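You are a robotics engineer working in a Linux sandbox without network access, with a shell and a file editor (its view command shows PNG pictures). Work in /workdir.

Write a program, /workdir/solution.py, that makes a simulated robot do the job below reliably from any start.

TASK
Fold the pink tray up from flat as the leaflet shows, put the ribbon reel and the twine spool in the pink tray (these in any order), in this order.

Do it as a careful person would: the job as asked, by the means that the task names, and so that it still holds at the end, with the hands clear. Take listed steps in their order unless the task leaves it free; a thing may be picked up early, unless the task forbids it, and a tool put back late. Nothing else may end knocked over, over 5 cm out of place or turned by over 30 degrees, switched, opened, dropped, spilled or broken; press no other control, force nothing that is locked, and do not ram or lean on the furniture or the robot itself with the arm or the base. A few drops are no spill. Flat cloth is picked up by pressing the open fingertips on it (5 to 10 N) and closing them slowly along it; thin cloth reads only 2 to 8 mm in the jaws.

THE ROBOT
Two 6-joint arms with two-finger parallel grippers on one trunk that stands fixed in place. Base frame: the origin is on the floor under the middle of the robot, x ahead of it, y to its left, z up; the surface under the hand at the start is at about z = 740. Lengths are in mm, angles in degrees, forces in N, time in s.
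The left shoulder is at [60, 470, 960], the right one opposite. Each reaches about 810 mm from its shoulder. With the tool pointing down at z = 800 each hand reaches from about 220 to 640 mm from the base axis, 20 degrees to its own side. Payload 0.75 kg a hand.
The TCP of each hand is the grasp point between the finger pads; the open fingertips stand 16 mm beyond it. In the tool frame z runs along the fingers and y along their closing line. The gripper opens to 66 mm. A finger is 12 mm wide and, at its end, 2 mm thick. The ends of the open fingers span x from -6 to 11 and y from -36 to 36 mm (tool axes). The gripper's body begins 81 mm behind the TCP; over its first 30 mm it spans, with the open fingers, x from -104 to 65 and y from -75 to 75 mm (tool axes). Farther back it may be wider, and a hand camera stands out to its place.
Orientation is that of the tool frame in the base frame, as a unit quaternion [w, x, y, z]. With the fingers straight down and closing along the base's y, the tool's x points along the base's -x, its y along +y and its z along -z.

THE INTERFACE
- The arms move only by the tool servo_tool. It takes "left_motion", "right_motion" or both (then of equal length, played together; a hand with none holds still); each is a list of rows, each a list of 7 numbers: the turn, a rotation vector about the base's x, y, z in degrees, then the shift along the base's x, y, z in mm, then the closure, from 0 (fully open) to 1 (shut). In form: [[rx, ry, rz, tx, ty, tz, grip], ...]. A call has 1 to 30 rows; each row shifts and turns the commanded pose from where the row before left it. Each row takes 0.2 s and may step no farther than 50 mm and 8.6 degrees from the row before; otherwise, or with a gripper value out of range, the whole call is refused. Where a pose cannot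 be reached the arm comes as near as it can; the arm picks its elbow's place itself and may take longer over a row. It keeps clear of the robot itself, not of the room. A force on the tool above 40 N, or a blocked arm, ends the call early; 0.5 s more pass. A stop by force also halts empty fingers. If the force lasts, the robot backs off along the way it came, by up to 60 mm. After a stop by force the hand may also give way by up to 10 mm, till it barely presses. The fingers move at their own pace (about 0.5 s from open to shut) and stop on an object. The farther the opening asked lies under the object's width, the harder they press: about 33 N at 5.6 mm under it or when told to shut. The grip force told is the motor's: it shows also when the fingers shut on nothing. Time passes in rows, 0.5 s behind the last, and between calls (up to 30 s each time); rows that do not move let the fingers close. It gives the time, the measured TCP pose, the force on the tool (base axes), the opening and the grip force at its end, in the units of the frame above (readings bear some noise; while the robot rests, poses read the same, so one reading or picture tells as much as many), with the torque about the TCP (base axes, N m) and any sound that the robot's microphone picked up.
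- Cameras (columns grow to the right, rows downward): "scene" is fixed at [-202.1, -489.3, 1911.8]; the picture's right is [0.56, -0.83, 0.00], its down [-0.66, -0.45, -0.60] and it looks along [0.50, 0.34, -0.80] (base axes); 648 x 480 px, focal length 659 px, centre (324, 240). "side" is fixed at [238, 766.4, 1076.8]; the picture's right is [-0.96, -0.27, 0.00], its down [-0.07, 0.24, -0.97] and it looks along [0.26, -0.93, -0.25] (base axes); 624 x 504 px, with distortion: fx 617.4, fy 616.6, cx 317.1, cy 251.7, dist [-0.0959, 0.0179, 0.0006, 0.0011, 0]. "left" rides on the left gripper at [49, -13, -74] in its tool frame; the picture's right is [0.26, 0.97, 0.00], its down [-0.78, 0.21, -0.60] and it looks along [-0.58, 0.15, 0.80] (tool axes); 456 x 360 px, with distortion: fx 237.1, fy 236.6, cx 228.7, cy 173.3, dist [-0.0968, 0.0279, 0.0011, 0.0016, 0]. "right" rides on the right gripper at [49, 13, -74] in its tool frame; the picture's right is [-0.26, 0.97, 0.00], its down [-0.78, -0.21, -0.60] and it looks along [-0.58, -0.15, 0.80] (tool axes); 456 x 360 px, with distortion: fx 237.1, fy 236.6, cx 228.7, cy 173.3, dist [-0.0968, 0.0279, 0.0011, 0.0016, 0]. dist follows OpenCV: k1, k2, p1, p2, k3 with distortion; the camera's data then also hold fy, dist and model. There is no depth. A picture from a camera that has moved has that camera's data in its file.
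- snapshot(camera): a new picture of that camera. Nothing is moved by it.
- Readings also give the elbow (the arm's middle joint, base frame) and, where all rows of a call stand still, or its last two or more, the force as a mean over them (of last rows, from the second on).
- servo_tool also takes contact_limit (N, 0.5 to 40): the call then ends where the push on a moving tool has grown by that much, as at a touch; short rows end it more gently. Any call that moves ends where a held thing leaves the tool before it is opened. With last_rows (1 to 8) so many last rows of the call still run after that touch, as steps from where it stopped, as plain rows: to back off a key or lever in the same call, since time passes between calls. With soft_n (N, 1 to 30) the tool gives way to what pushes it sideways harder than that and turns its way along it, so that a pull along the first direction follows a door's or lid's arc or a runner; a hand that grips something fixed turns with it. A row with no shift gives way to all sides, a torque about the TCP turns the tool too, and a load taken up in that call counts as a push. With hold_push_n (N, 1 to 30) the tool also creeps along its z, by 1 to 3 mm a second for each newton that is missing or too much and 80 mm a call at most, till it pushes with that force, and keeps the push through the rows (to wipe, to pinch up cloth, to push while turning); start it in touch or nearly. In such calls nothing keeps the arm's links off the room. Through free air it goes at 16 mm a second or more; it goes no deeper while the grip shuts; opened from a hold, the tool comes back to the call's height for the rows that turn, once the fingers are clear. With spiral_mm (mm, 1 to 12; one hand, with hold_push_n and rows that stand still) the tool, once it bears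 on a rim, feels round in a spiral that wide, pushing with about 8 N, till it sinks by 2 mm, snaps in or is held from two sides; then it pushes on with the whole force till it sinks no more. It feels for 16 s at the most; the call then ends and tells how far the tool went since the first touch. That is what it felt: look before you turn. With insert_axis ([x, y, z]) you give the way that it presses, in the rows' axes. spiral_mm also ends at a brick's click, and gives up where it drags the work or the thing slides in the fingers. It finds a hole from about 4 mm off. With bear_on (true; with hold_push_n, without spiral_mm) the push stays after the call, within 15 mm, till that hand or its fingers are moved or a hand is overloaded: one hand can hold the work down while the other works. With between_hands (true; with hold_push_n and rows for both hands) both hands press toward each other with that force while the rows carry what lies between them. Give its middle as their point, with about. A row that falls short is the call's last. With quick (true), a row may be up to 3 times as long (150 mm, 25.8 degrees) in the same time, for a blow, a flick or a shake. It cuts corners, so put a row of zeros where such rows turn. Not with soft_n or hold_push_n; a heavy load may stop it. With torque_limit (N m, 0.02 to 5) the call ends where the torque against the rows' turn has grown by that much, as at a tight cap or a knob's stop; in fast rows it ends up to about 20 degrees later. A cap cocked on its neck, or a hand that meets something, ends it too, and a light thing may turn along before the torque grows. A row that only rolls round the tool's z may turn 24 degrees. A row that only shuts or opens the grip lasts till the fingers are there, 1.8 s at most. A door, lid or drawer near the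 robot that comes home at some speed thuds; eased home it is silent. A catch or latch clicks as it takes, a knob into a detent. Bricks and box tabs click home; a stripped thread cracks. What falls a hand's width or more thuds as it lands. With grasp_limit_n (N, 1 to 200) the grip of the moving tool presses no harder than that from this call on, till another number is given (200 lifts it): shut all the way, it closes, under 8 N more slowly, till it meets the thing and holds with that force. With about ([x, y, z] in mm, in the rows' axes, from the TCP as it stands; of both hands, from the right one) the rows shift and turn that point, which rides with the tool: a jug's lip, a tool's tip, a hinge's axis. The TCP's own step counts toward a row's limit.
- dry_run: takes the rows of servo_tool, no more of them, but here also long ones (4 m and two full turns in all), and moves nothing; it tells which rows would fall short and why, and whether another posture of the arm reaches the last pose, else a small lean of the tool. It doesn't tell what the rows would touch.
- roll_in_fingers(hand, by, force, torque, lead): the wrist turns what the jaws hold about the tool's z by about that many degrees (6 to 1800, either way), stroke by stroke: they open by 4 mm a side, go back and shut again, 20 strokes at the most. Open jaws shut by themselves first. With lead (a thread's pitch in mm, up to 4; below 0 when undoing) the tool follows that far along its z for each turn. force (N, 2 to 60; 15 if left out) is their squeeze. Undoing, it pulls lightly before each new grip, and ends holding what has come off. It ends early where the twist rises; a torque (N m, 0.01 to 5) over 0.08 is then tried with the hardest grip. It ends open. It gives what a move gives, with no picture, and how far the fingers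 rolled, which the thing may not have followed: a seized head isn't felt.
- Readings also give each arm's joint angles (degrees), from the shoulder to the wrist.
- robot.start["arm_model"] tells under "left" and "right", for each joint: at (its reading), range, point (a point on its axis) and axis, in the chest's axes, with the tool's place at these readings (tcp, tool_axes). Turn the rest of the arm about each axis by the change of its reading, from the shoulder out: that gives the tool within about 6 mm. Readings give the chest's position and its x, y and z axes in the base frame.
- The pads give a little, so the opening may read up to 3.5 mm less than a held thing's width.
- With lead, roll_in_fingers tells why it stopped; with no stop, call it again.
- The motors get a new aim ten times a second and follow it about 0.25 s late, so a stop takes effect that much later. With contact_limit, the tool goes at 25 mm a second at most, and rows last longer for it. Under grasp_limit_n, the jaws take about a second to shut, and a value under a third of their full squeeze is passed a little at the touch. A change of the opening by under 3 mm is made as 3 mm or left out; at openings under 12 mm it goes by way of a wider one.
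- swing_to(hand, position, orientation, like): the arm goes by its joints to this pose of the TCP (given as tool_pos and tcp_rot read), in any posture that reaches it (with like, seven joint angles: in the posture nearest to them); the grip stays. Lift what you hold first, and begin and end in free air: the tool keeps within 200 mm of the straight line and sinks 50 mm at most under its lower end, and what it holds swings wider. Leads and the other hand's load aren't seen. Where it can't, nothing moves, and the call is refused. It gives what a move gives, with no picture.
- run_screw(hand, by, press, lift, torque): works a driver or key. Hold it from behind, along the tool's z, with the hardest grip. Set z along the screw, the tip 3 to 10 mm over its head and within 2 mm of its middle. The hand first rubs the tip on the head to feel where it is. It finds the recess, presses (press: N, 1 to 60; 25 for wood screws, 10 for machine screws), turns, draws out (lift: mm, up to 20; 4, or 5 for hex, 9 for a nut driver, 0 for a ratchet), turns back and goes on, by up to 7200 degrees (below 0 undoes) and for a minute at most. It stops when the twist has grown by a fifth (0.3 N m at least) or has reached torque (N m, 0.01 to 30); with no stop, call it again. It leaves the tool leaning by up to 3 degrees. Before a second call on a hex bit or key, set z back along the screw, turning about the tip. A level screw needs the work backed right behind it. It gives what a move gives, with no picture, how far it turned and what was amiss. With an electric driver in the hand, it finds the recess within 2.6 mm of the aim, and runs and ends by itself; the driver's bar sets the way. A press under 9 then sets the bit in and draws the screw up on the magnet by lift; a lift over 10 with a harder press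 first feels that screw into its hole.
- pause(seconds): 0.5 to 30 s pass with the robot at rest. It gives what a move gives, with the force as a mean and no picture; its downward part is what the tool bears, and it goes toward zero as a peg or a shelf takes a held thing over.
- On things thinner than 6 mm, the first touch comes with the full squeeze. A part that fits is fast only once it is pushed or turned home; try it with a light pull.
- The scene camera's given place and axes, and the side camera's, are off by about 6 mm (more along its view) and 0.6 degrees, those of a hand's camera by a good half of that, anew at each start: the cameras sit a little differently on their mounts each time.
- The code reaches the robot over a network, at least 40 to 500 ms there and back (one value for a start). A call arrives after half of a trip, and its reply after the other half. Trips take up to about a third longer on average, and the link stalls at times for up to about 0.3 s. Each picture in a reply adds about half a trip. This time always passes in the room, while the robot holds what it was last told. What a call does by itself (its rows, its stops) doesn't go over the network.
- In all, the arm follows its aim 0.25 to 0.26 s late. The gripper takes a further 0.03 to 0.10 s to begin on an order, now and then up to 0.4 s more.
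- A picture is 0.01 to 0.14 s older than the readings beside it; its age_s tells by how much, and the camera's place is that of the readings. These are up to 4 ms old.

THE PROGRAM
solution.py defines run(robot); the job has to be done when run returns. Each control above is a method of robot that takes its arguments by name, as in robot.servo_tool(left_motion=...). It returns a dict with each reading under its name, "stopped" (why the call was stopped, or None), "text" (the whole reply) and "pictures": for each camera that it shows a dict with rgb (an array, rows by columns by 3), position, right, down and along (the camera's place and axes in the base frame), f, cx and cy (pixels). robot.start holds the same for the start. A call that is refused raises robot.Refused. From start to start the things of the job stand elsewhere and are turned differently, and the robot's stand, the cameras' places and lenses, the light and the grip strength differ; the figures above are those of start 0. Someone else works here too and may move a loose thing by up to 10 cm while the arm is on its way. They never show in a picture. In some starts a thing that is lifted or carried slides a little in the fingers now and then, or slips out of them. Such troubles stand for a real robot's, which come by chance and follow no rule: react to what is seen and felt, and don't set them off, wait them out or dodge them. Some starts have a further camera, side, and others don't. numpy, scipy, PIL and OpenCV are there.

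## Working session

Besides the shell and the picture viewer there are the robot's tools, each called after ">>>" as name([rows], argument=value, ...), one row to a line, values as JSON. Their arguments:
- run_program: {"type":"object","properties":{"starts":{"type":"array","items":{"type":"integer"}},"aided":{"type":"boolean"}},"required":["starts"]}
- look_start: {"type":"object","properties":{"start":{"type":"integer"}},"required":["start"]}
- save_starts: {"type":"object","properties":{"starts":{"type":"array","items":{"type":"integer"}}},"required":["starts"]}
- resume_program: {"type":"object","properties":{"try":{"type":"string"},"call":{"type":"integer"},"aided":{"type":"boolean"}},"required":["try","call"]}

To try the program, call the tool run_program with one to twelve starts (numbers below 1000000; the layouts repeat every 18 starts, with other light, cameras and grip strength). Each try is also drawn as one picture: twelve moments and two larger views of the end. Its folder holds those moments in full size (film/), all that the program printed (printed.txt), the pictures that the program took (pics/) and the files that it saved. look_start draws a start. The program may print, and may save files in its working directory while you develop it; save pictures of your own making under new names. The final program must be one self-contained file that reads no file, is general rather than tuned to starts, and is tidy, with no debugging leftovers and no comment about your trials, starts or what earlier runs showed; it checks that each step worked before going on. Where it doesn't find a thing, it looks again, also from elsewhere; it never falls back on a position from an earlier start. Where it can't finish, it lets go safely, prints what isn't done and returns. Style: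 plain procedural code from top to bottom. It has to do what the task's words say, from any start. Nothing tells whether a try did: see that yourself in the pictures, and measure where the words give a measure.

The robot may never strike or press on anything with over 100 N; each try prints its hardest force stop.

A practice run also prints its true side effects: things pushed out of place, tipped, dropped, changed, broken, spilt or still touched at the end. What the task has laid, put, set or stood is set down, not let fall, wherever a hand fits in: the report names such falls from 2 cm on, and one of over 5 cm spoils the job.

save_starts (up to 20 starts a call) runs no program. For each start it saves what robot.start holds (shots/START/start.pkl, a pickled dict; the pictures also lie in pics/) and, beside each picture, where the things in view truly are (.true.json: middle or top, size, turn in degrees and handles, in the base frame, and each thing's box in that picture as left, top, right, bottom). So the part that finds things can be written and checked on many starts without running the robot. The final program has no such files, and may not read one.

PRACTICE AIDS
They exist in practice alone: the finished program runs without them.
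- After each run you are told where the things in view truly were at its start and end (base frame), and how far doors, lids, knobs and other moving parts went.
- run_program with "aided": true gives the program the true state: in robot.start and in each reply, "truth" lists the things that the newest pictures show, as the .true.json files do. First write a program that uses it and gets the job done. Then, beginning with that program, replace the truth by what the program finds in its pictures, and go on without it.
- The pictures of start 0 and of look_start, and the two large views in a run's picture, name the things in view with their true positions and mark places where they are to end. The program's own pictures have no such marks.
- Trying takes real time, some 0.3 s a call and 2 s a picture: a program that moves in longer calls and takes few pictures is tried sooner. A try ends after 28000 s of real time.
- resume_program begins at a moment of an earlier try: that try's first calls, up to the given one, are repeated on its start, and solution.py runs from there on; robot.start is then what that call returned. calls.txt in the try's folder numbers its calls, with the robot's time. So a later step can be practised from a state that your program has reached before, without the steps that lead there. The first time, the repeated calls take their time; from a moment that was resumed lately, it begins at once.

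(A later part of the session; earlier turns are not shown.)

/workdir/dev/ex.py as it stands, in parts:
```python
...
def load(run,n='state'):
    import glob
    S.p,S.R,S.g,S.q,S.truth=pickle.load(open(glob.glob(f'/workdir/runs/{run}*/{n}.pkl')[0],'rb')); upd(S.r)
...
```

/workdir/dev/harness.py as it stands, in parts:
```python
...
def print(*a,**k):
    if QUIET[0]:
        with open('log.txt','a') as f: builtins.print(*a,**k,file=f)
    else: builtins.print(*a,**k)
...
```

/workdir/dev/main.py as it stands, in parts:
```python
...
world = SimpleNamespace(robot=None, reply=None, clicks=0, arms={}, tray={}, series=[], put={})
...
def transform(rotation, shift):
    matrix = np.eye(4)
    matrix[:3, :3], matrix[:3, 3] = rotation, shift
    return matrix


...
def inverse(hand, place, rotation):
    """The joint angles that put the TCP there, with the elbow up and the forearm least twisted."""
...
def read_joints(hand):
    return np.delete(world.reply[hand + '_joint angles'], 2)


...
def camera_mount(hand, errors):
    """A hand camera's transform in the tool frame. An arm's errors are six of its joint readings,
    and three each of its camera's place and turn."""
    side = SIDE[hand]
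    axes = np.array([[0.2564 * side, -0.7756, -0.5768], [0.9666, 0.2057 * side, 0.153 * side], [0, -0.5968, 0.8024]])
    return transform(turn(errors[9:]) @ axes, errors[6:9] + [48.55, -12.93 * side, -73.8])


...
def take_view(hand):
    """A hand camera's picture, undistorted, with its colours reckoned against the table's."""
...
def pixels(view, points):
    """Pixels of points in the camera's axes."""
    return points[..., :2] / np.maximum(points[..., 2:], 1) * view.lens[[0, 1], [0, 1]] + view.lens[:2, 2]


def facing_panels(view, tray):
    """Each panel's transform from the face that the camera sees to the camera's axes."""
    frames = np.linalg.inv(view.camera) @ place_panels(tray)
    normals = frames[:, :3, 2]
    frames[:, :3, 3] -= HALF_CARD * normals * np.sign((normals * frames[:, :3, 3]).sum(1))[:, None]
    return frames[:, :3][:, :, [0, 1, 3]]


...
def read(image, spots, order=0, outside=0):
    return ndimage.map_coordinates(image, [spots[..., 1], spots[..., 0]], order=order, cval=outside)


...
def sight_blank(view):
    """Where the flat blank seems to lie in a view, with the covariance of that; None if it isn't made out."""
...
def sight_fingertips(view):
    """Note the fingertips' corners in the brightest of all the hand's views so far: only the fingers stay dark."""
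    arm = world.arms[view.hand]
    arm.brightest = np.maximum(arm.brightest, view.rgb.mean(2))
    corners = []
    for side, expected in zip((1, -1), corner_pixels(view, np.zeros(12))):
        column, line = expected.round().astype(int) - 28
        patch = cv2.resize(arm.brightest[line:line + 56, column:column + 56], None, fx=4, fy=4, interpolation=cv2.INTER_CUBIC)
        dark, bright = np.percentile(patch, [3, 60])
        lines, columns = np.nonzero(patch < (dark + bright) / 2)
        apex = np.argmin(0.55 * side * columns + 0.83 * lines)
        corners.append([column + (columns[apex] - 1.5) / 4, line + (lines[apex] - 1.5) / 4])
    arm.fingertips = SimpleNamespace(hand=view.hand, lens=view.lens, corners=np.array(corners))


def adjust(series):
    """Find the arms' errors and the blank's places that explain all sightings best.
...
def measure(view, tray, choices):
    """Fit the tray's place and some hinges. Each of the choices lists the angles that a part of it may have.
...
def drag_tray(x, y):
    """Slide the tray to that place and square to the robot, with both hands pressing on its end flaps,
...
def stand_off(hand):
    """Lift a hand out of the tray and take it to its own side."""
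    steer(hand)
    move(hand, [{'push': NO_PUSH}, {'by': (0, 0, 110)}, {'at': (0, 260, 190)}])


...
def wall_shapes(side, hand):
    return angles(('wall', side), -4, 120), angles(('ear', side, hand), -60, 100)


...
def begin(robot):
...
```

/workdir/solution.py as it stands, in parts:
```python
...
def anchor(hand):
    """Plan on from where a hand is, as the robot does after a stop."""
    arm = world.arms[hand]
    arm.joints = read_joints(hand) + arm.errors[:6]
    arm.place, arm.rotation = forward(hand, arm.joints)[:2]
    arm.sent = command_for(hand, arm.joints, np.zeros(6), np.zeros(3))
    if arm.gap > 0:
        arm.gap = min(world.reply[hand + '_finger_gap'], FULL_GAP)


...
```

```bash
cd /workdir && cp solution.py dev/sol066.py; ls runs/066_start199 runs/066_start199/pics | head -20; ls runs/066_start199/pics | wc -l; grep snapshot runs/066_start199/calls.txt | awk '{printf "%s:%s ",$1,$2}'; echo; grep snapshot runs/066_start207/calls.txt | awk '{printf "%s:%s ",$1,$2}'; cat $(ls runs/066_start199/pics/*.json | tail -1)
```

```text
runs/066_start199:
calls.txt
film
film.png
pics
printed.txt
solution.py

runs/066_start199/pics:
000_left.json
000_left.png
000_right.json
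000_right.png
000_scene.json
000_scene.png
000_side.json
000_side.png
004_left.json
004_left.png
007_left.json
168
4:4.0 6:6.7 8:8.9 10:10.7 13:13.6 15:16.4 17:18.7 19:20.7 30:43.3 40:59.9 44:65.8 46:68.1 48:70.6 50:73.3 52:76.4 54:78.8 56:81.5 58:84.0 60:86.3 63:91.4 65:94.0 67:96.7 69:99.6 71:102.7 73:105.2 75:108.0 77:110.2 79:112.5 82:117.1 89:128.7 100:152.1 109:202.9 113:212.0 122:228.7 129:241.4 140:264.4 149:314.9 153:323.8 162:340.5 169:352.9 182:388.8 195:426.5 199:434.8 207:450.3 220:485.2 233:522.9 237:531.1 241:538.4 248:550.5 262:574.2 264:576.5 275:599.5 317:659.2 327:678.6 330:683.2 336:694.4 344:706.7 352:719.1 354:721.4 365:744.6 402:799.4 412:818.5 414:822.1 417:825.6 419:827.7 421:830.7 425:836.1 427:837.6 433:844.4 442:862.2 445:866.4 447:870.0 449:873.3 452:876.0 456:880.4 458:881.9 463:888.1 472:907.7 475:911.9 477:916.8 
4:5.5 6:8.9 8:12.0 10:14.7 13:19.4 15:22.9 17:25.9 19:28.9 30:53.4 34:60.8 36:64.0 38:67.3 40:70.7 42:74.6 44:77.5 46:80.8 48:83.8 50:86.7 53:93.0 55:96.3 57:100.3 59:104.1 61:108.3 63:111.9 65:115.8 67:119.1 69:122.4 72:128.7 82:148.9 89:164.5 100:191.8 109:245.9 113:256.8 122:277.1 129:292.2 140:319.9 149:374.0 153:384.4 162:404.7 169:419.5 182:459.8 195:502.9 208:543.6 221:584.0 238:637.0 244:649.3 257:689.2 270:730.1 283:771.3 296:811.2 313:864.0 319:876.5 332:917.1 345:958.0 358:998.7 371:1040.0 388:1092.9 397:1112.2 404:1127.2 417:1167.7 430:1208.1 443:1248.1 456:1288.3 {"position": [358.4, -19.6, 949.2], "right": [-0.9816, -0.1865, -0.0397], "down": [-0.1747, 0.7965, 0.5789], "along": [-0.0764, 0.5753, -0.8144], "f": 237.1, "cx": 228.7, "cy": 173.3, "fy": 236.6, "dist": [-0.0968, 0.0279, 0.0011, 0.0016, 0], "model": "radial", "age_s": 0.023}
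```

```bash
cd /workdir && cat > dev/sheet.py <<'EOF'
import sys,glob,cv2,numpy as np
run=sys.argv[1]; ims=[]; cols=int(sys.argv[2]); sc=float(sys.argv[3])
for n in sys.argv[4:]:
    f=glob.glob(f'/workdir/runs/{run}/pics/{int(n):03d}_*.png')[0]; im=cv2.imread(f); im=cv2.resize(im,None,fx=sc,fy=sc,interpolation=cv2.INTER_AREA)
    cv2.putText(im,f.split('/')[-1][:-4],(4,14),0,.5,(0,255,0),1); ims.append(im)
while len(ims)%cols: ims.append(ims[0]*0)
cv2.imwrite('/tmp/a.png',np.vstack([np.hstack(ims[i:i+cols]) for i in range(0,len(ims),cols)]))
EOF
python3 dev/sheet.py 066_start199 3 1 237 241 248 262 264 327; cp /tmp/a.png /tmp/b.png; python3 dev/sheet.py 066_start207 3 1 162 169 182 195 208 221
```

```text
Traceback (most recent call last):
  File "/workdir/dev/sheet.py", line 4, in <module>
    f=glob.glob(f'/workdir/runs/{run}/pics/{int(n):03d}_*.png')[0]; im=cv2.imread(f); im=cv2.resize(im,None,fx=sc,fy=sc,interpolation=cv2.INTER_AREA)
      ~~~~~~~~~~~~~~~~~~~~~~~~~~~~~~~~~~~~~~~~~~~~~~~~~~~~~~~~~^^^
IndexError: list index out of range
Traceback (most recent call last):
  File "/workdir/dev/sheet.py", line 4, in <module>
    f=glob.glob(f'/workdir/runs/{run}/pics/{int(n):03d}_*.png')[0]; im=cv2.imread(f); im=cv2.resize(im,None,fx=sc,fy=sc,interpolation=cv2.INTER_AREA)
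      ~~~~~~~~~~~~~~~~~~~~~~~~~~~~~~~~~~~~~~~~~~~~~~~~~~~~~~~~~^^^
IndexError: list index out of range
```

View /tmp/b.png

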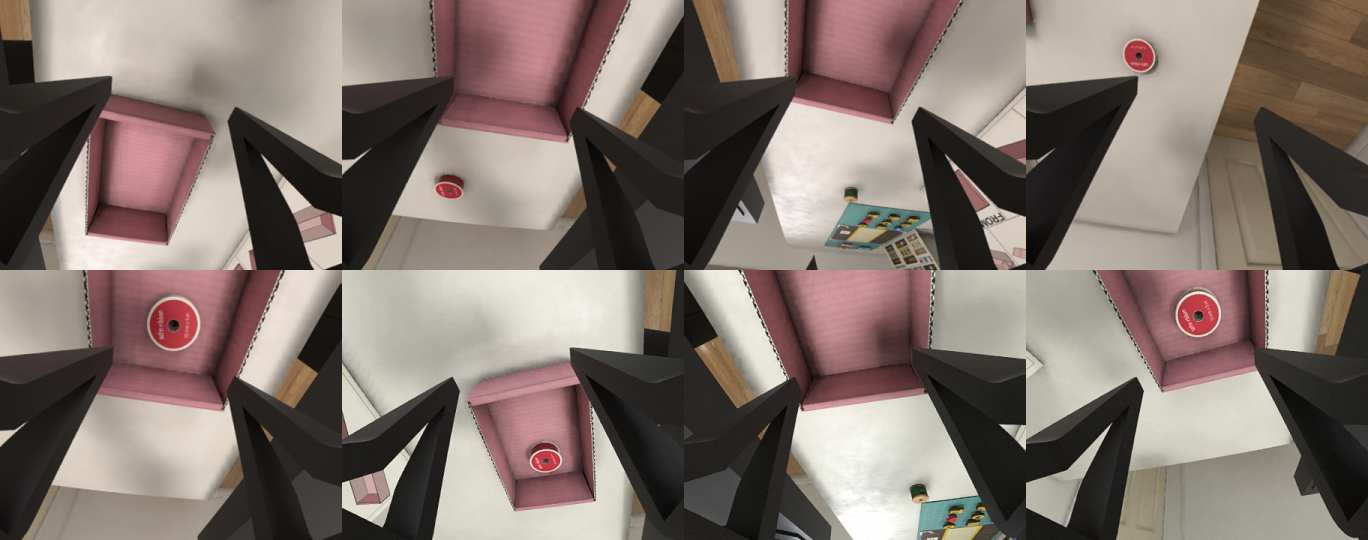

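View /tmp/a.png

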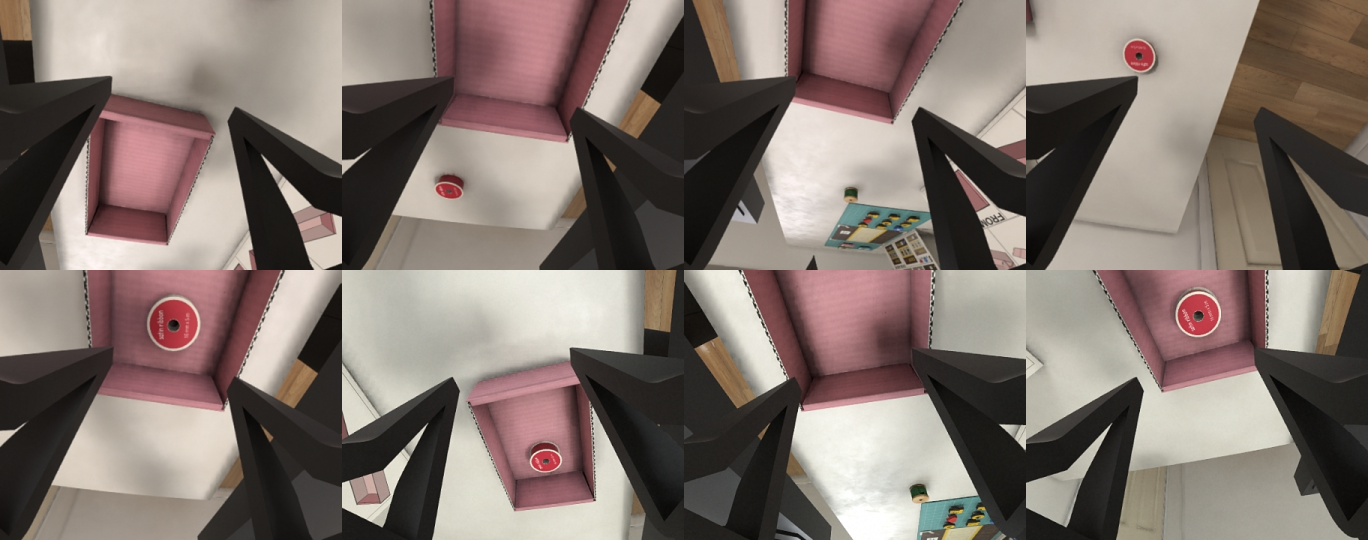

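```bash
cd /workdir && ls runs/066_start199/pics | grep png | sed 's/.png//; s/_left/L/; s/_right/R/' | tr '\n' ' '; echo; ls runs/066_start207/pics | grep png | sed 's/.png//; s/_left/L/; s/_right/R/'| tr '\n' ' '
```

```text
000L 000R 000_scene 000_side 004L 007L 009L 011L 015R 017R 020R 022R 037R 050R 055L 057L 059L 062L 064L 067L 069L 072L 074L 078R 080R 083R 085R 088R 090R 092R 095R 097R 101R 109R 123R 135R 140R 150R 158R 171R 182R 186R 196R 204R 219R 233R 237R 246L 260L 274L 278L 282R 290L 305L 307L 318L 362L 373R 376R 382R 391R 399R 401R 413R 451R 461L 463L 467L 469L 471L 475L 477L 483R 492L 495R 498R 500R 503R 507R 509R 514L 523R 526L 529L 
000L 000R 000_scene 000_side 005L 007L 010L 012L 016R 019R 021R 024R 039R 044L 046L 049L 052L 054L 057L 059L 062L 064L 068R 071R 073R 076R 078R 081R 083R 086R 088R 092R 104R 113R 126R 138R 143R 153R 161R 174R 185R 189R 199R 207R 222R 236R 250R 265R 283R 290R 304R 318R 332R 346R 364R 370R 384R 398R 412R 425R 443R 453R 460R 474R 487R 501R 514R 
```

```bash
cd /workdir && python3 dev/sheet.py 066_start199 3 1 237 246 260 274 290 362; cp /tmp/a.png /tmp/b.png; python3 dev/sheet.py 066_start207 3 1 199 207 222 236 250 265
```

```text
(no output)
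```

View /tmp/b.png

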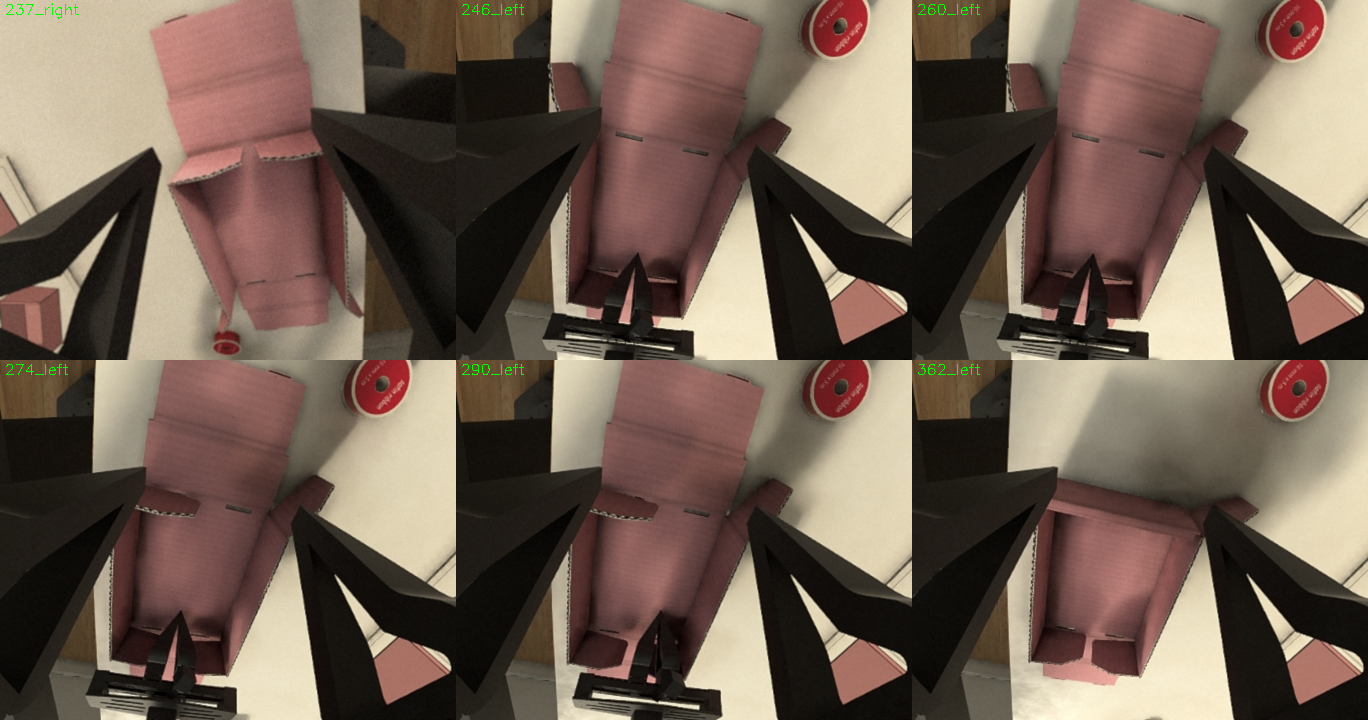

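View /tmp/a.png

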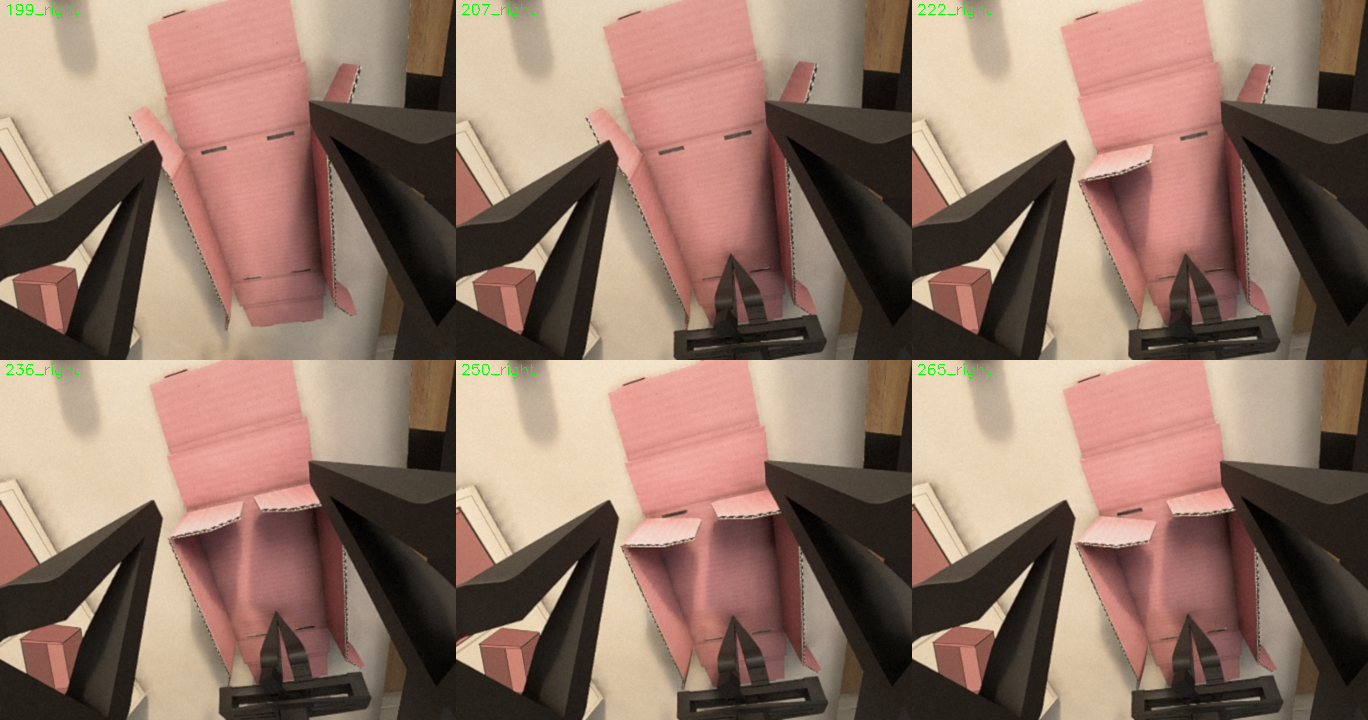

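```bash
cd /workdir && cat > dev/replay.py <<'EOF'
"""Rebuild the views of a finished try from its pics, and calibrate on them as the program did."""
import sys,glob,json,pickle,os,cv2,numpy as np
sys.path.insert(0,'/workdir/dev')
import main as M
from types import SimpleNamespace as NS
np.set_printoptions(precision=2,suppress=True,linewidth=200)
def shots(run):
    out=[]
    for f in sorted(glob.glob(f'/workdir/runs/{run}/pics/*.json')):
        n,h=os.path.basename(f)[:-5].split('_')[:2]
        if int(n) and h in M.HANDS: out.append((int(n),h,f))
    return sorted(out)
class Fake:
    def snapshot(s,camera): return {'pictures':{camera:s.shot}}
def view(h,f):
    d=json.load(open(f)); d['rgb']=cv2.imread(f[:-5]+'.png')[...,::-1]
    C=M.transform(np.array([d['right'],d['down'],d['along']]).T,d['position']); U,_,V=np.linalg.svd(C[:3,:3]); C[:3,:3]=U@V
    T=C@np.linalg.inv(M.camera_mount(h,np.zeros(12))); U,_,V=np.linalg.svd(T[:3,:3]); q=M.inverse(h,T[:3,3],U@V)
    M.world.robot.shot=d; M.world.reply={h+'_joint angles':np.insert(q,2,0)}
    return M.take_view(h)
def setup(run):
    rb=Fake(); rb.start={h+'_joint angles':[30,20,0,80,0,90,0] for h in M.HANDS}; M.begin(rb); M.world.series=[]
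    cache=f'/workdir/dev/cache/{run}.pkl'; S=shots(run)
    if os.path.exists(cache):
        for h,v in pickle.load(open(cache,'rb')).items(): vars(M.world.arms[h]).update(v)
        return S
    hs=''.join(h[0] for _,h,_ in S); j=hs.index('l'*9+'r'*9)
    for part in (S[:8],S[j:j+18]):
        sg=[]
        if part is not S[:8] and M.world.series: M.world.tray.update(x=335,y=-20,yaw=0)
        for n,h,f in part:
            v=view(h,f); M.sight_fingertips(v); s=M.sight_blank(v)
            if s: sg.append(s); M.adjust(M.world.series+[sg])
        M.world.series.append(sg)
    os.makedirs('/workdir/dev/cache',exist_ok=True)
    pickle.dump({h:{k:getattr(a,k) for k in ('errors','balance','brightest')} for h,a in M.world.arms.items()},open(cache,'wb'))
    return S
def get(S,n): return view(*[s[1:] for s in S if s[0]==n][0])
def draw(v,tray,img=None):
    im=np.ascontiguousarray(np.clip(v.rgb if img is None else img,0,255).astype(np.uint8))
    for p,fr in zip(M.PANELS,M.facing_panels(v,tray)):
        cv2.polylines(im,[(M.pixels(v,p.outline@fr[:,:2].T+fr[:,2])*8).round().astype(np.int32)],True,(0,255,255) if p.name[0]=='ear' else (0,255,0),1,shift=3)
    return im
def short(n): return n if isinstance(n,str) else ''.join({1:'f',-1:'n'}.get(p) or (p[0].upper() if p in M.HANDS else p[0]) for p in n)
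def show(t): return ' '.join(f'{short(n)}={t[n]:.0f}' for n in t if abs(t[n])>.6 and n!='z')
if __name__=='__main__':
    setup(sys.argv[1]); print(sys.argv[1],*[a.errors for a in M.world.arms.values()])
EOF
nproc; ls -d runs/066_* | xargs -n1 basename | OMP_NUM_THREADS=1 xargs -P6 -n1 python3 dev/replay.py 2>&1 | cut -c1-200
```

```text
2
066_start201 [ 1.15  0.09 -0.14 -3.24  0.56 -0.34 -4.07  2.88 -1.46  0.11  0.18 -0.28] [ 0.37  0.25 -0.49 -0.86  0.99  2.31 -3.72  1.54  3.72 -0.22 -0.   -0.02]
066_start200 [ 0.53 -0.01  0.15 -3.09 -0.14  0.97 -1.73 -0.51  0.58  0.13  0.2  -0.3 ] [ 1.06  0.27 -0.16 -1.82 -1.82 -1.98  2.98 -0.22 -4.61  0.08  0.04  0.18]
066_start203 [ 0.18  0.14 -0.18 -2.21  0.81  2.36 -0.79  4.07  2.54 -0.03  0.35 -0.21] [ 0.71  0.1  -0.28 -0.63 -1.45  0.51 -2.64  0.86  0.76 -0.12  0.41  0.22]
066_start198 [ 2.13  0.15 -0.46 -4.5  -1.43  0.46 -1.64  1.58 -4.75 -0.01  0.09  0.02] [-1.65  0.27 -0.28  1.97  1.7   1.68  2.01 -2.47 -5.31  0.4   0.13  0.13]
066_start202 [-0.15 -0.26  0.24 -1.53  0.05  0.06 -3.2   1.31  4.52  0.1  -0.36 -0.3 ] [ 0.03 -0.01 -0.06  1.16 -2.15  5.52 -3.3  -3.66  7.11  0.19 -0.08  0.28]
066_start199 [-1.27 -0.26  0.15  1.77  1.9  -2.31  1.22  3.31  1.13  0.26 -0.32 -0.25] [-0.01 -0.09  0.07  0.67 -0.5   5.59 -0.07 -1.04  2.99  0.3   0.12  0.22]
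066_start205 [-0.18  0.16 -0.5   1.64 -0.71 -2.54 -0.25 -4.36 -4.9   0.33 -0.01 -0.11] [-0.01  0.15 -0.09 -1.82  1.06  2.96  1.91  0.28 -5.92 -0.07  0.06  0.15]
066_start206 [-0.38 -0.13  0.24 -1.28  1.54  1.65 -1.3  -0.23 -1.31 -0.11 -0.09 -0.29] [-0.2  -0.03 -0.18  2.12 -0.78  0.9  -1.92 -2.96 -0.09 -0.34 -0.02  0.25]
066_start215 [-0.72 -0.15 -0.45  2.69 -0.21 -1.97  3.42 -1.   -3.99  0.25 -0.03 -0.27] [-0.93 -0.45  0.46  1.07 -0.13 -0.97  0.06  1.13 -2.89  0.01  0.34 -0.02]
066_start213 [ 0.28 -0.23  0.4  -2.28  0.89  5.12 -0.95 -3.83 -6.19  0.09 -0.16  0.07] [-0.16  0.03 -0.2   1.64  0.07  1.65  2.29  2.57 -1.82  0.06  0.22  0.43]
066_start207 [ 1.3   0.01 -0.25 -3.17 -2.52 -1.75  4.18 -1.18 -6.89 -0.23  0.24 -0.4 ] [-2.71 -0.05 -0.72  6.09  1.15 -2.07 -1.34 -2.18 -0.19 -0.11 -0.12  0.12]
066_start212 [ 1.03 -0.08  0.01 -1.65 -1.17 -2.01 -2.17  1.73  4.13  0.08 -0.07 -0.08] [-1.78 -0.09 -0.29  3.15  2.81  0.16  2.02 -1.77 -3.35  0.09  0.07  0.12]
```

```bash
cd /workdir && cat > /tmp/e1.py <<'EOF'
import sys; sys.path.insert(0,'/workdir/dev')
from replay import *
ims=[];vs=[]
for run,hand,cases in (('066_start199','left',[(246,{}),(260,{1:82})]),('066_start207','right',[(222,{1:82}),(236,{1:82,-1:82})])):
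    S=setup(run)
    for n,e in cases:
        v=get(S,n); t=M.world.tray; t.update(x=350,y=-10,yaw=0); t.update({('wall',1):88,('wall',-1):88})
        if hand=='left': t.update({('ear',1,'right'):82,('ear',-1,'right'):82})
        for s,a in e.items(): t['ear',s,hand]=a
        tr,q=M.measure(v,t,[*M.wall_shapes(1,hand),*M.wall_shapes(-1,hand)]); M.world.tray=tr
        print(run,n,round(q,2),show(tr))
        ims.append(draw(v,tr)); vs.append(np.dstack([v.votes*120+128]*3).astype(np.uint8))
im=np.vstack([np.hstack(ims),np.hstack(vs)]); cv2.imwrite('/tmp/a.png',cv2.resize(im,None,fx=.85,fy=.85,interpolation=cv2.INTER_AREA)[...,::-1])
EOF
python3 /tmp/e1.py
```

```text
066_start199 246 1.07 x=353 y=-11 wf=84 wn=84 efL=12 enL=-29 efR=82 enR=82
066_start199 260 1.08 x=353 y=-11 wf=82 wn=84 efL=80 enL=-29 efR=82 enR=82
066_start207 222 1.02 x=353 y=-10 wf=84 wn=91 efR=84 enR=-32
066_start207 236 0.99 x=353 y=-14 wf=84 wn=85 efR=51 enR=80
```

View /tmp/a.png

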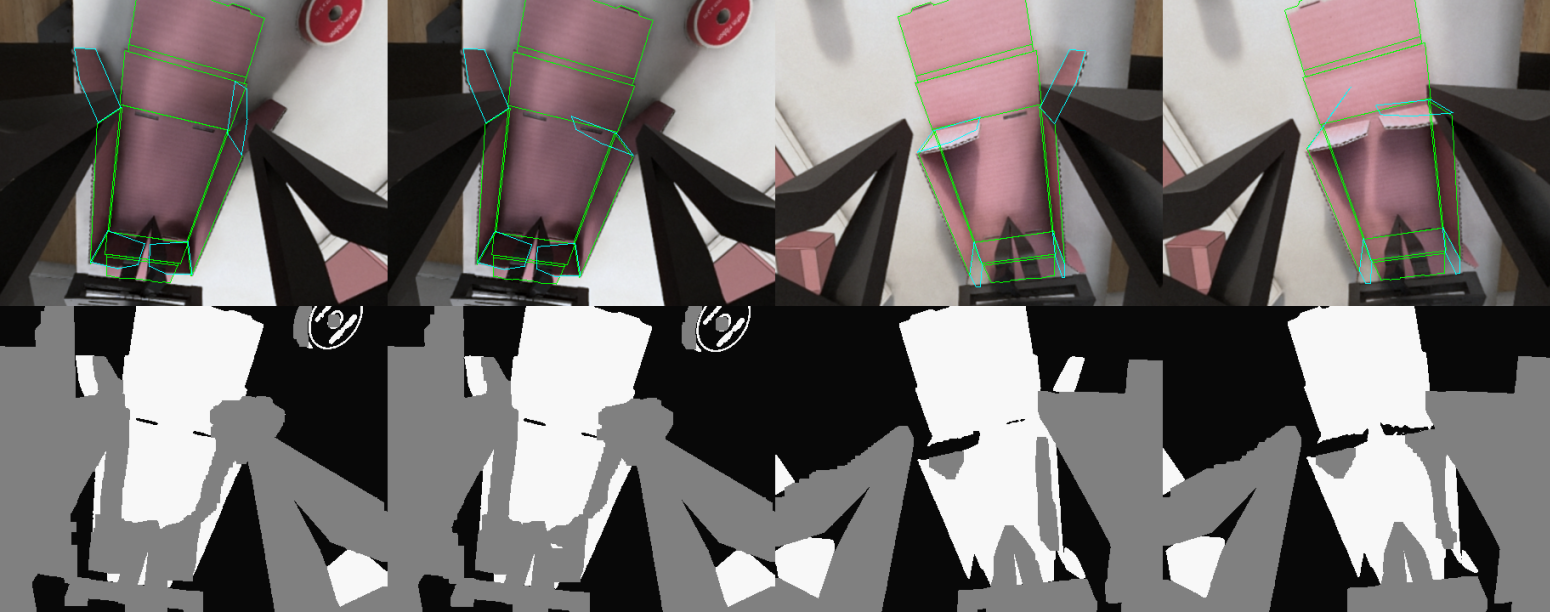

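```bash
cd /workdir && cat > /tmp/e2.py <<'EOF'
import sys; sys.path.insert(0,'/workdir/dev')
from replay import *
ims=[]
for d in sorted(glob.glob('runs/066_*')):
    run=d[5:]; S=setup(run)
    for h in M.HANDS:
        b=M.world.arms[h].brightest; ims.append(cv2.resize(np.clip(b,0,255).astype(np.uint8),None,fx=.4,fy=.4,interpolation=cv2.INTER_AREA))
        print(run[-3:],h[0],np.percentile(b,[5,15,22,26,30,35,50,90]).round(),end=' | ')
    print()
im=np.vstack([np.hstack(ims[i:i+8]) for i in range(0,24,8)]); cv2.imwrite('/tmp/a.png',im)
EOF
python3 /tmp/e2.py
```

```text
198 l [ 33.  43.  52.  73. 186. 192. 201. 226.] | 198 r [ 38.  48.  58. 101. 190. 203. 227. 243.] | 
199 l [ 35.  46.  60. 173. 183. 189. 204. 235.] | 199 r [ 37.  55.  70. 178. 186. 194. 208. 234.] | 
200 l [ 42.  64.  77. 145. 159. 162. 180. 232.] | 200 r [ 44.  68.  87. 127. 176. 181. 207. 260.] | 
201 l [ 31.  42.  51. 128. 135. 152. 182. 240.] | 201 r [ 50.  60.  80. 163. 208. 215. 254. 262.] | 
202 l [ 37.  54.  64. 174. 183. 191. 201. 226.] | 202 r [ 35.  50.  64. 159. 162. 166. 185. 218.] | 
203 l [ 36.  50.  62. 179. 186. 198. 210. 233.] | 203 r [ 34.  47.  62. 153. 177. 181. 201. 234.] | 
205 l [ 34.  47.  55.  72. 160. 176. 185. 217.] | 205 r [ 40.  57.  70.  93. 183. 186. 216. 249.] | 
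206 l [ 47.  64.  77. 141. 217. 230. 238. 263.] | 206 r [ 57.  77.  99. 218. 224. 242. 254. 263.] | 
207 l [ 47.  59.  71.  86. 190. 197. 217. 259.] | 207 r [ 43.  62.  75. 177. 186. 192. 212. 234.] | 
212 l [ 40.  50.  61. 186. 207. 214. 220. 238.] | 212 r [ 44.  53.  63. 164. 199. 203. 225. 239.] | 
213 l [ 42.  70.  90. 108. 183. 192. 211. 247.] | 213 r [ 48.  77.  92. 173. 189. 199. 227. 258.] | 
215 l [ 35.  48.  58. 138. 191. 198. 221. 237.] | 215 r [ 37.  47.  62. 110. 203. 210. 227. 247.] | 
```

View /tmp/a.png

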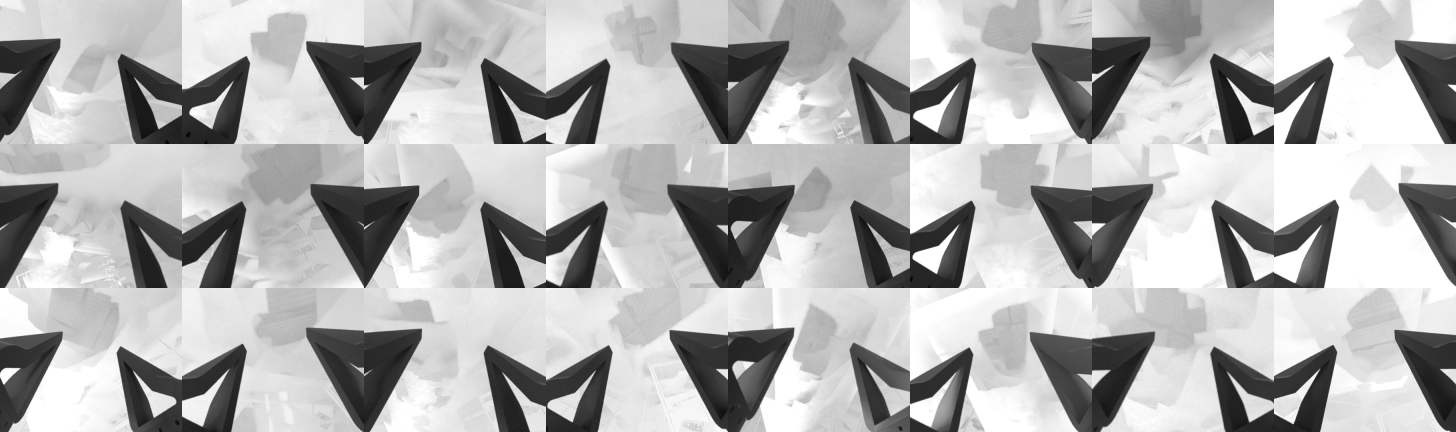

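```bash
cd /workdir && cat > dev/record.py <<'EOF'
"""Play a finished try again on its pictures with the code that ran it, and record each look."""
import sys,copy,importlib.util,builtins
sys.path.insert(0,'/workdir/dev')
run=sys.argv[1]
spec=importlib.util.spec_from_file_location('main',f'/workdir/runs/{run}/solution.py'); m=importlib.util.module_from_spec(spec); sys.modules['main']=m; spec.loader.exec_module(m)
from replay import *
S=shots(run); log=[]; cur={'i':-1}
class Rb:
    Refused=KeyError
    start={h+'_joint angles':[30,20,0,80,0,90,0] for h in M.HANDS}
    def rep(s,**k):
        r={'stopped':None,'text':'','heard':'click' if cur.get('press') else None}
        for h in M.HANDS:
            a=M.world.arms[h]; r[h+'_joint angles']=np.insert(a.joints-a.errors[:6],2,0); r[h+'_finger_gap']=a.gap
        return r
    servo_tool=swing_to=pause=rep
    def snapshot(s,camera): return {'pictures':{camera:s.shot}}
tv=M.take_view
def take(h):
    cur['i']+=1
    if cur['i']>=len(S) or S[cur['i']][1]!=h: raise SystemExit(f'{run} out of step at {cur["i"]}')
    keep=M.world.reply; M.take_view=tv; v=view(h,S[cur['i']][2]); M.take_view=take; M.world.reply=keep; cur['v']=v; return v
M.take_view=take; M.holds=lambda h,t: M.world.arms[h].gap==0
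pe=M.press_end
def press(h): cur['press']=1; pe(h); cur['press']=0
M.press_end=press
lk=M.look
def look(h,post,*ch):
    prior=dict(M.world.tray); i=cur['i']; fr=sys._getframe(1).f_code.co_name; ok=False
    try: lk(h,post,*ch); ok=True
    finally: log.append(dict(n=S[i+1][0],tries=cur['i']-i,hand=h,by=fr,prior=prior,choices=ch,got=dict(M.world.tray),ok=ok,errors=M.world.arms[h].errors.copy()))
M.look=look
try: M.run(Rb()); print(run,'used',cur['i']+1,'of',len(S))
finally: pickle.dump(log,open(f'/workdir/dev/cache/{run}_looks.pkl','wb'))
EOF
time (ls -d runs/066_* | xargs -n1 basename | OMP_NUM_THREADS=1 timeout 570 xargs -P2 -n1 python3 dev/record.py 2>&1 | cut -c1-100)
```

```text
The tray is folded, and the ribbon reel and the twine spool stand in it.
066_start199 used 80 of 80
The tray is folded, and the ribbon reel and the twine spool stand in it.
066_start198 used 81 of 81
066_start200 out of step at 9
066_start201 out of step at 11
066_start202 out of step at 9
066_start203 out of step at 10
066_start206 out of step at 9
066_start207 out of step at 9
The tray is folded, and the ribbon reel and the twine spool stand in it.
066_start205 used 77 of 77
The tray is folded, and the ribbon reel and the twine spool stand in it.
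066_start212 used 77 of 77
The tray is folded, and the ribbon reel and the twine spool stand in it.
066_start215 used 77 of 77
Trying to fold the far wall: the tray was not made out
The tray is folded, and the ribbon reel and the twine spool stand in it.
066_start213 used 84 of 84
real	2m3.386s
user	4m0.123s
sys	0m1.898s
```

```bash
cd /workdir && python3 - <<'EOF'
s=open('dev/record.py').read()
s=s.replace("M.look=look\n","""M.look=look
swings=[seg.count('swing_to') for seg in open(f'/workdir/runs/{run}/calls.txt').read().split('snapshot')[1:]]
def bring_tray(x,y,slack):
    while True:
        M.look('right',M.FROM_END)
        if swings[cur['i']]!=3: return M.stand_off('right')
        M.drag_tray(x,y)
M.bring_tray=bring_tray
""")
open('dev/record.py','w').write(s)
EOF
time (for s in 200 201 202 203 206 207; do echo 066_start$s; done | OMP_NUM_THREADS=1 timeout 570 xargs -P2 -n1 python3 dev/record.py 2>&1 | cut -c1-100)
python3 - <<'EOF'
import sys; sys.path.insert(0,'/workdir/dev')
from replay import *
for run,a,b in (('213',0,9),('201',0,30)):
    for l in pickle.load(open(f'dev/cache/066_start{run}_looks.pkl','rb'))[a:b]: print(run,l['n'],l['tries'],l['by'],l['ok'],show(l['got']))
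EOF
```

```text
Trying to fold the right end: the end sprang open
066_start201 out of step at 61
The tray is folded, and the ribbon reel and the twine spool stand in it.
066_start200 used 78 of 78
The tray is folded, and the ribbon reel and the twine spool stand in it.
066_start202 used 75 of 75
The tray is folded, and the ribbon reel and the twine spool stand in it.
066_start203 used 79 of 79
066_start206 out of step at 59
Trying to fold the right ears: an ear did not stay in
Trying to fold the right ears: an ear did not stay in
Trying to fold the right ears: an ear did not stay in
Trying to fold the right ears: an ear did not stay in
Not done: fold the right ears; fold the left ears; fold the left end; fold the right end; put the ri
066_start207 used 63 of 63
213 37 1 bring_tray True x=348 y=-11
213 49 1 bring_tray True x=335 y=-19
213 102 1 bring_tray True x=335 y=-20
213 110 1 fold_wall True x=335 y=-21
213 124 3 fold_wall True x=336 y=-21 wf=15
213 140 3 fold_wall False x=336 y=-21 wf=88
213 152 1 bring_tray True x=326 y=4 yaw=-2 wf=88
213 162 1 bring_tray True x=338 y=-20 wf=88
213 170 1 fold_wall True x=339 y=-21 wf=90 efR=-27
201 38 1 bring_tray True x=368 y=-22 yaw=11
201 51 1 bring_tray True x=356 y=-24 yaw=6
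201 64 1 bring_tray True x=346 y=-23 yaw=3
201 115 1 bring_tray True x=347 y=-23 yaw=3
201 127 1 bring_tray True x=337 y=-19 yaw=1
201 135 1 fold_wall True x=337 y=-18 yaw=1
201 148 1 fold_wall True x=336 y=-19 yaw=-1 wf=15 efR=-2
201 159 1 fold_wall True x=336 y=-19 yaw=-1 wf=89 efR=-21
201 164 1 bring_tray True x=336 y=-19 yaw=-1 wf=89 efR=-21
201 174 1 bring_tray True x=387 y=-19 wf=89 efR=-21
201 182 1 fold_wall True x=388 y=-18 wf=89 efR=-21
201 194 1 fold_wall True x=387 y=-18 wf=89 wn=15 efR=-21
201 205 1 fold_wall True x=387 y=-18 wf=89 wn=93 efR=-21 enR=-34
201 209 1 bring_tray True x=388 y=-19 wf=89 wn=93 efR=-21 enR=-34
201 219 1 bring_tray True x=354 y=-8 wf=89 wn=93 efR=-21 enR=-34
201 227 1 fold_ears True x=354 y=-8 wf=89 wn=93 efR=-21 enR=-34
201 241 1 fold_ears True x=355 y=-8 wf=83 wn=92 efR=94 enR=-34
201 255 1 fold_ears True x=354 y=-9 wf=82 wn=86 efR=92 enR=90
201 260 1 bring_tray True x=354 y=-9 wf=82 wn=86 efR=92 enR=90
201 268 1 fold_ears True x=354 y=-9 wf=83 wn=86 efL=1 enL=-34 efR=92 enR=90
201 283 1 fold_ears True x=354 y=-9 wf=80 wn=86 efL=80 enL=-34 efR=92 enR=90
201 297 1 fold_ears True x=355 y=-9 wf=81 wn=86 efL=80 enL=90 efR=92 enR=90
201 301 1 end_stands True x=354 y=-10 wf=81 wn=86 oL=2 tL=-3 efL=80 enL=90 efR=92 enR=90
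201 305 1 bring_tray True x=353 y=-10 wf=81 wn=86 oL=2 tL=-3 efL=80 enL=90 efR=92 enR=90
201 313 1 stand_walls True x=354 y=-10 wf=81 wn=86 oL=2 tL=-3 efL=80 enL=90 efR=92 enR=90
201 328 1 stand_walls True x=353 y=-10 wf=91 wn=90 oL=2 tL=-3 efL=80 enL=90 efR=92 enR=90
201 330 1 raise_flap True x=352 y=-10 wf=91 wn=90 oL=-1 tL=-1 iL=1 efL=80 enL=90 efR=92 enR=90
201 341 1 raise_flap True x=352 y=-10 wf=91 wn=90 oL=9 tL=-6 iL=6 efL=80 enL=90 efR=92 enR=90
201 380 1 end_stands True x=353 y=-11 wf=91 wn=90 oL=88 tL=90 iL=90 efL=80 enL=90 efR=92 enR=90
201 391 1 end_stands True x=353 y=-11 wf=91 wn=90 oL=90 tL=90 iL=90 efL=80 enL=90 oR=2 tR=-6 efR=92 enR=90
real	1m41.740s
user	3m9.300s
sys	0m1.419s
```

```bash
cd /workdir && cat > /tmp/e3.py <<'EOF'
import sys; sys.path.insert(0,'/workdir/dev')
from replay import *
ims=[];vs=[]
run='066_start213'; S=setup(run); L=pickle.load(open(f'dev/cache/{run}_looks.pkl','rb'))
for l in L[3:6]+L[8:9]:
    M.world.arms[l['hand']].errors=l['errors']; M.world.tray=l['prior']; v=get(S,l['n']); tr,q=M.measure(v,l['prior'],l['choices']); print(l['n'],round(q,2),show(tr))
    ims.append(draw(v,tr)); vs.append(np.dstack([v.votes*120+128]*3).astype(np.uint8))
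    print(v.rgb[100,228],v.rgb[200,228],v.rgb[30,30],v.red[[100,200,30],[228,228,30]],v.blue[[100,200,30],[228,228,30]])
im=np.vstack([np.hstack(ims),np.hstack(vs)]); cv2.imwrite('/tmp/a.png',cv2.resize(im,None,fx=.75,fy=.75,interpolation=cv2.INTER_AREA)[...,::-1])
EOF
python3 /tmp/e3.py
```

```text
110 0.95 x=335 y=-21
[202.11 143.45 154.55] [182.99 128.   131.65] [29.83 49.95 29.97] [ 0.33  0.35 -0.46] [ 0.07  0.04 -0.46]
124 0.92 x=336 y=-22 wf=17
[224.08 159.74 171.8 ] [201.06 141.   148.42] [34.25 55.63 34.09] [ 0.33  0.35 -0.45] [ 0.07  0.05 -0.46]
140 0.91 x=336 y=-21 yaw=-1 wf=91 efR=-26
[213.28 149.88 162.12] [172.48 116.   122.58] [34.01 55.37 33.82] [ 0.35  0.39 -0.45] [ 0.08  0.05 -0.45]
170 0.93 x=339 y=-21 wf=90 efR=-27
[204.99 144.41 155.64] [170.6  113.09 120.4 ] [29.25 50.38 30.04] [ 0.34  0.39 -0.49] [ 0.07  0.05 -0.46]
```

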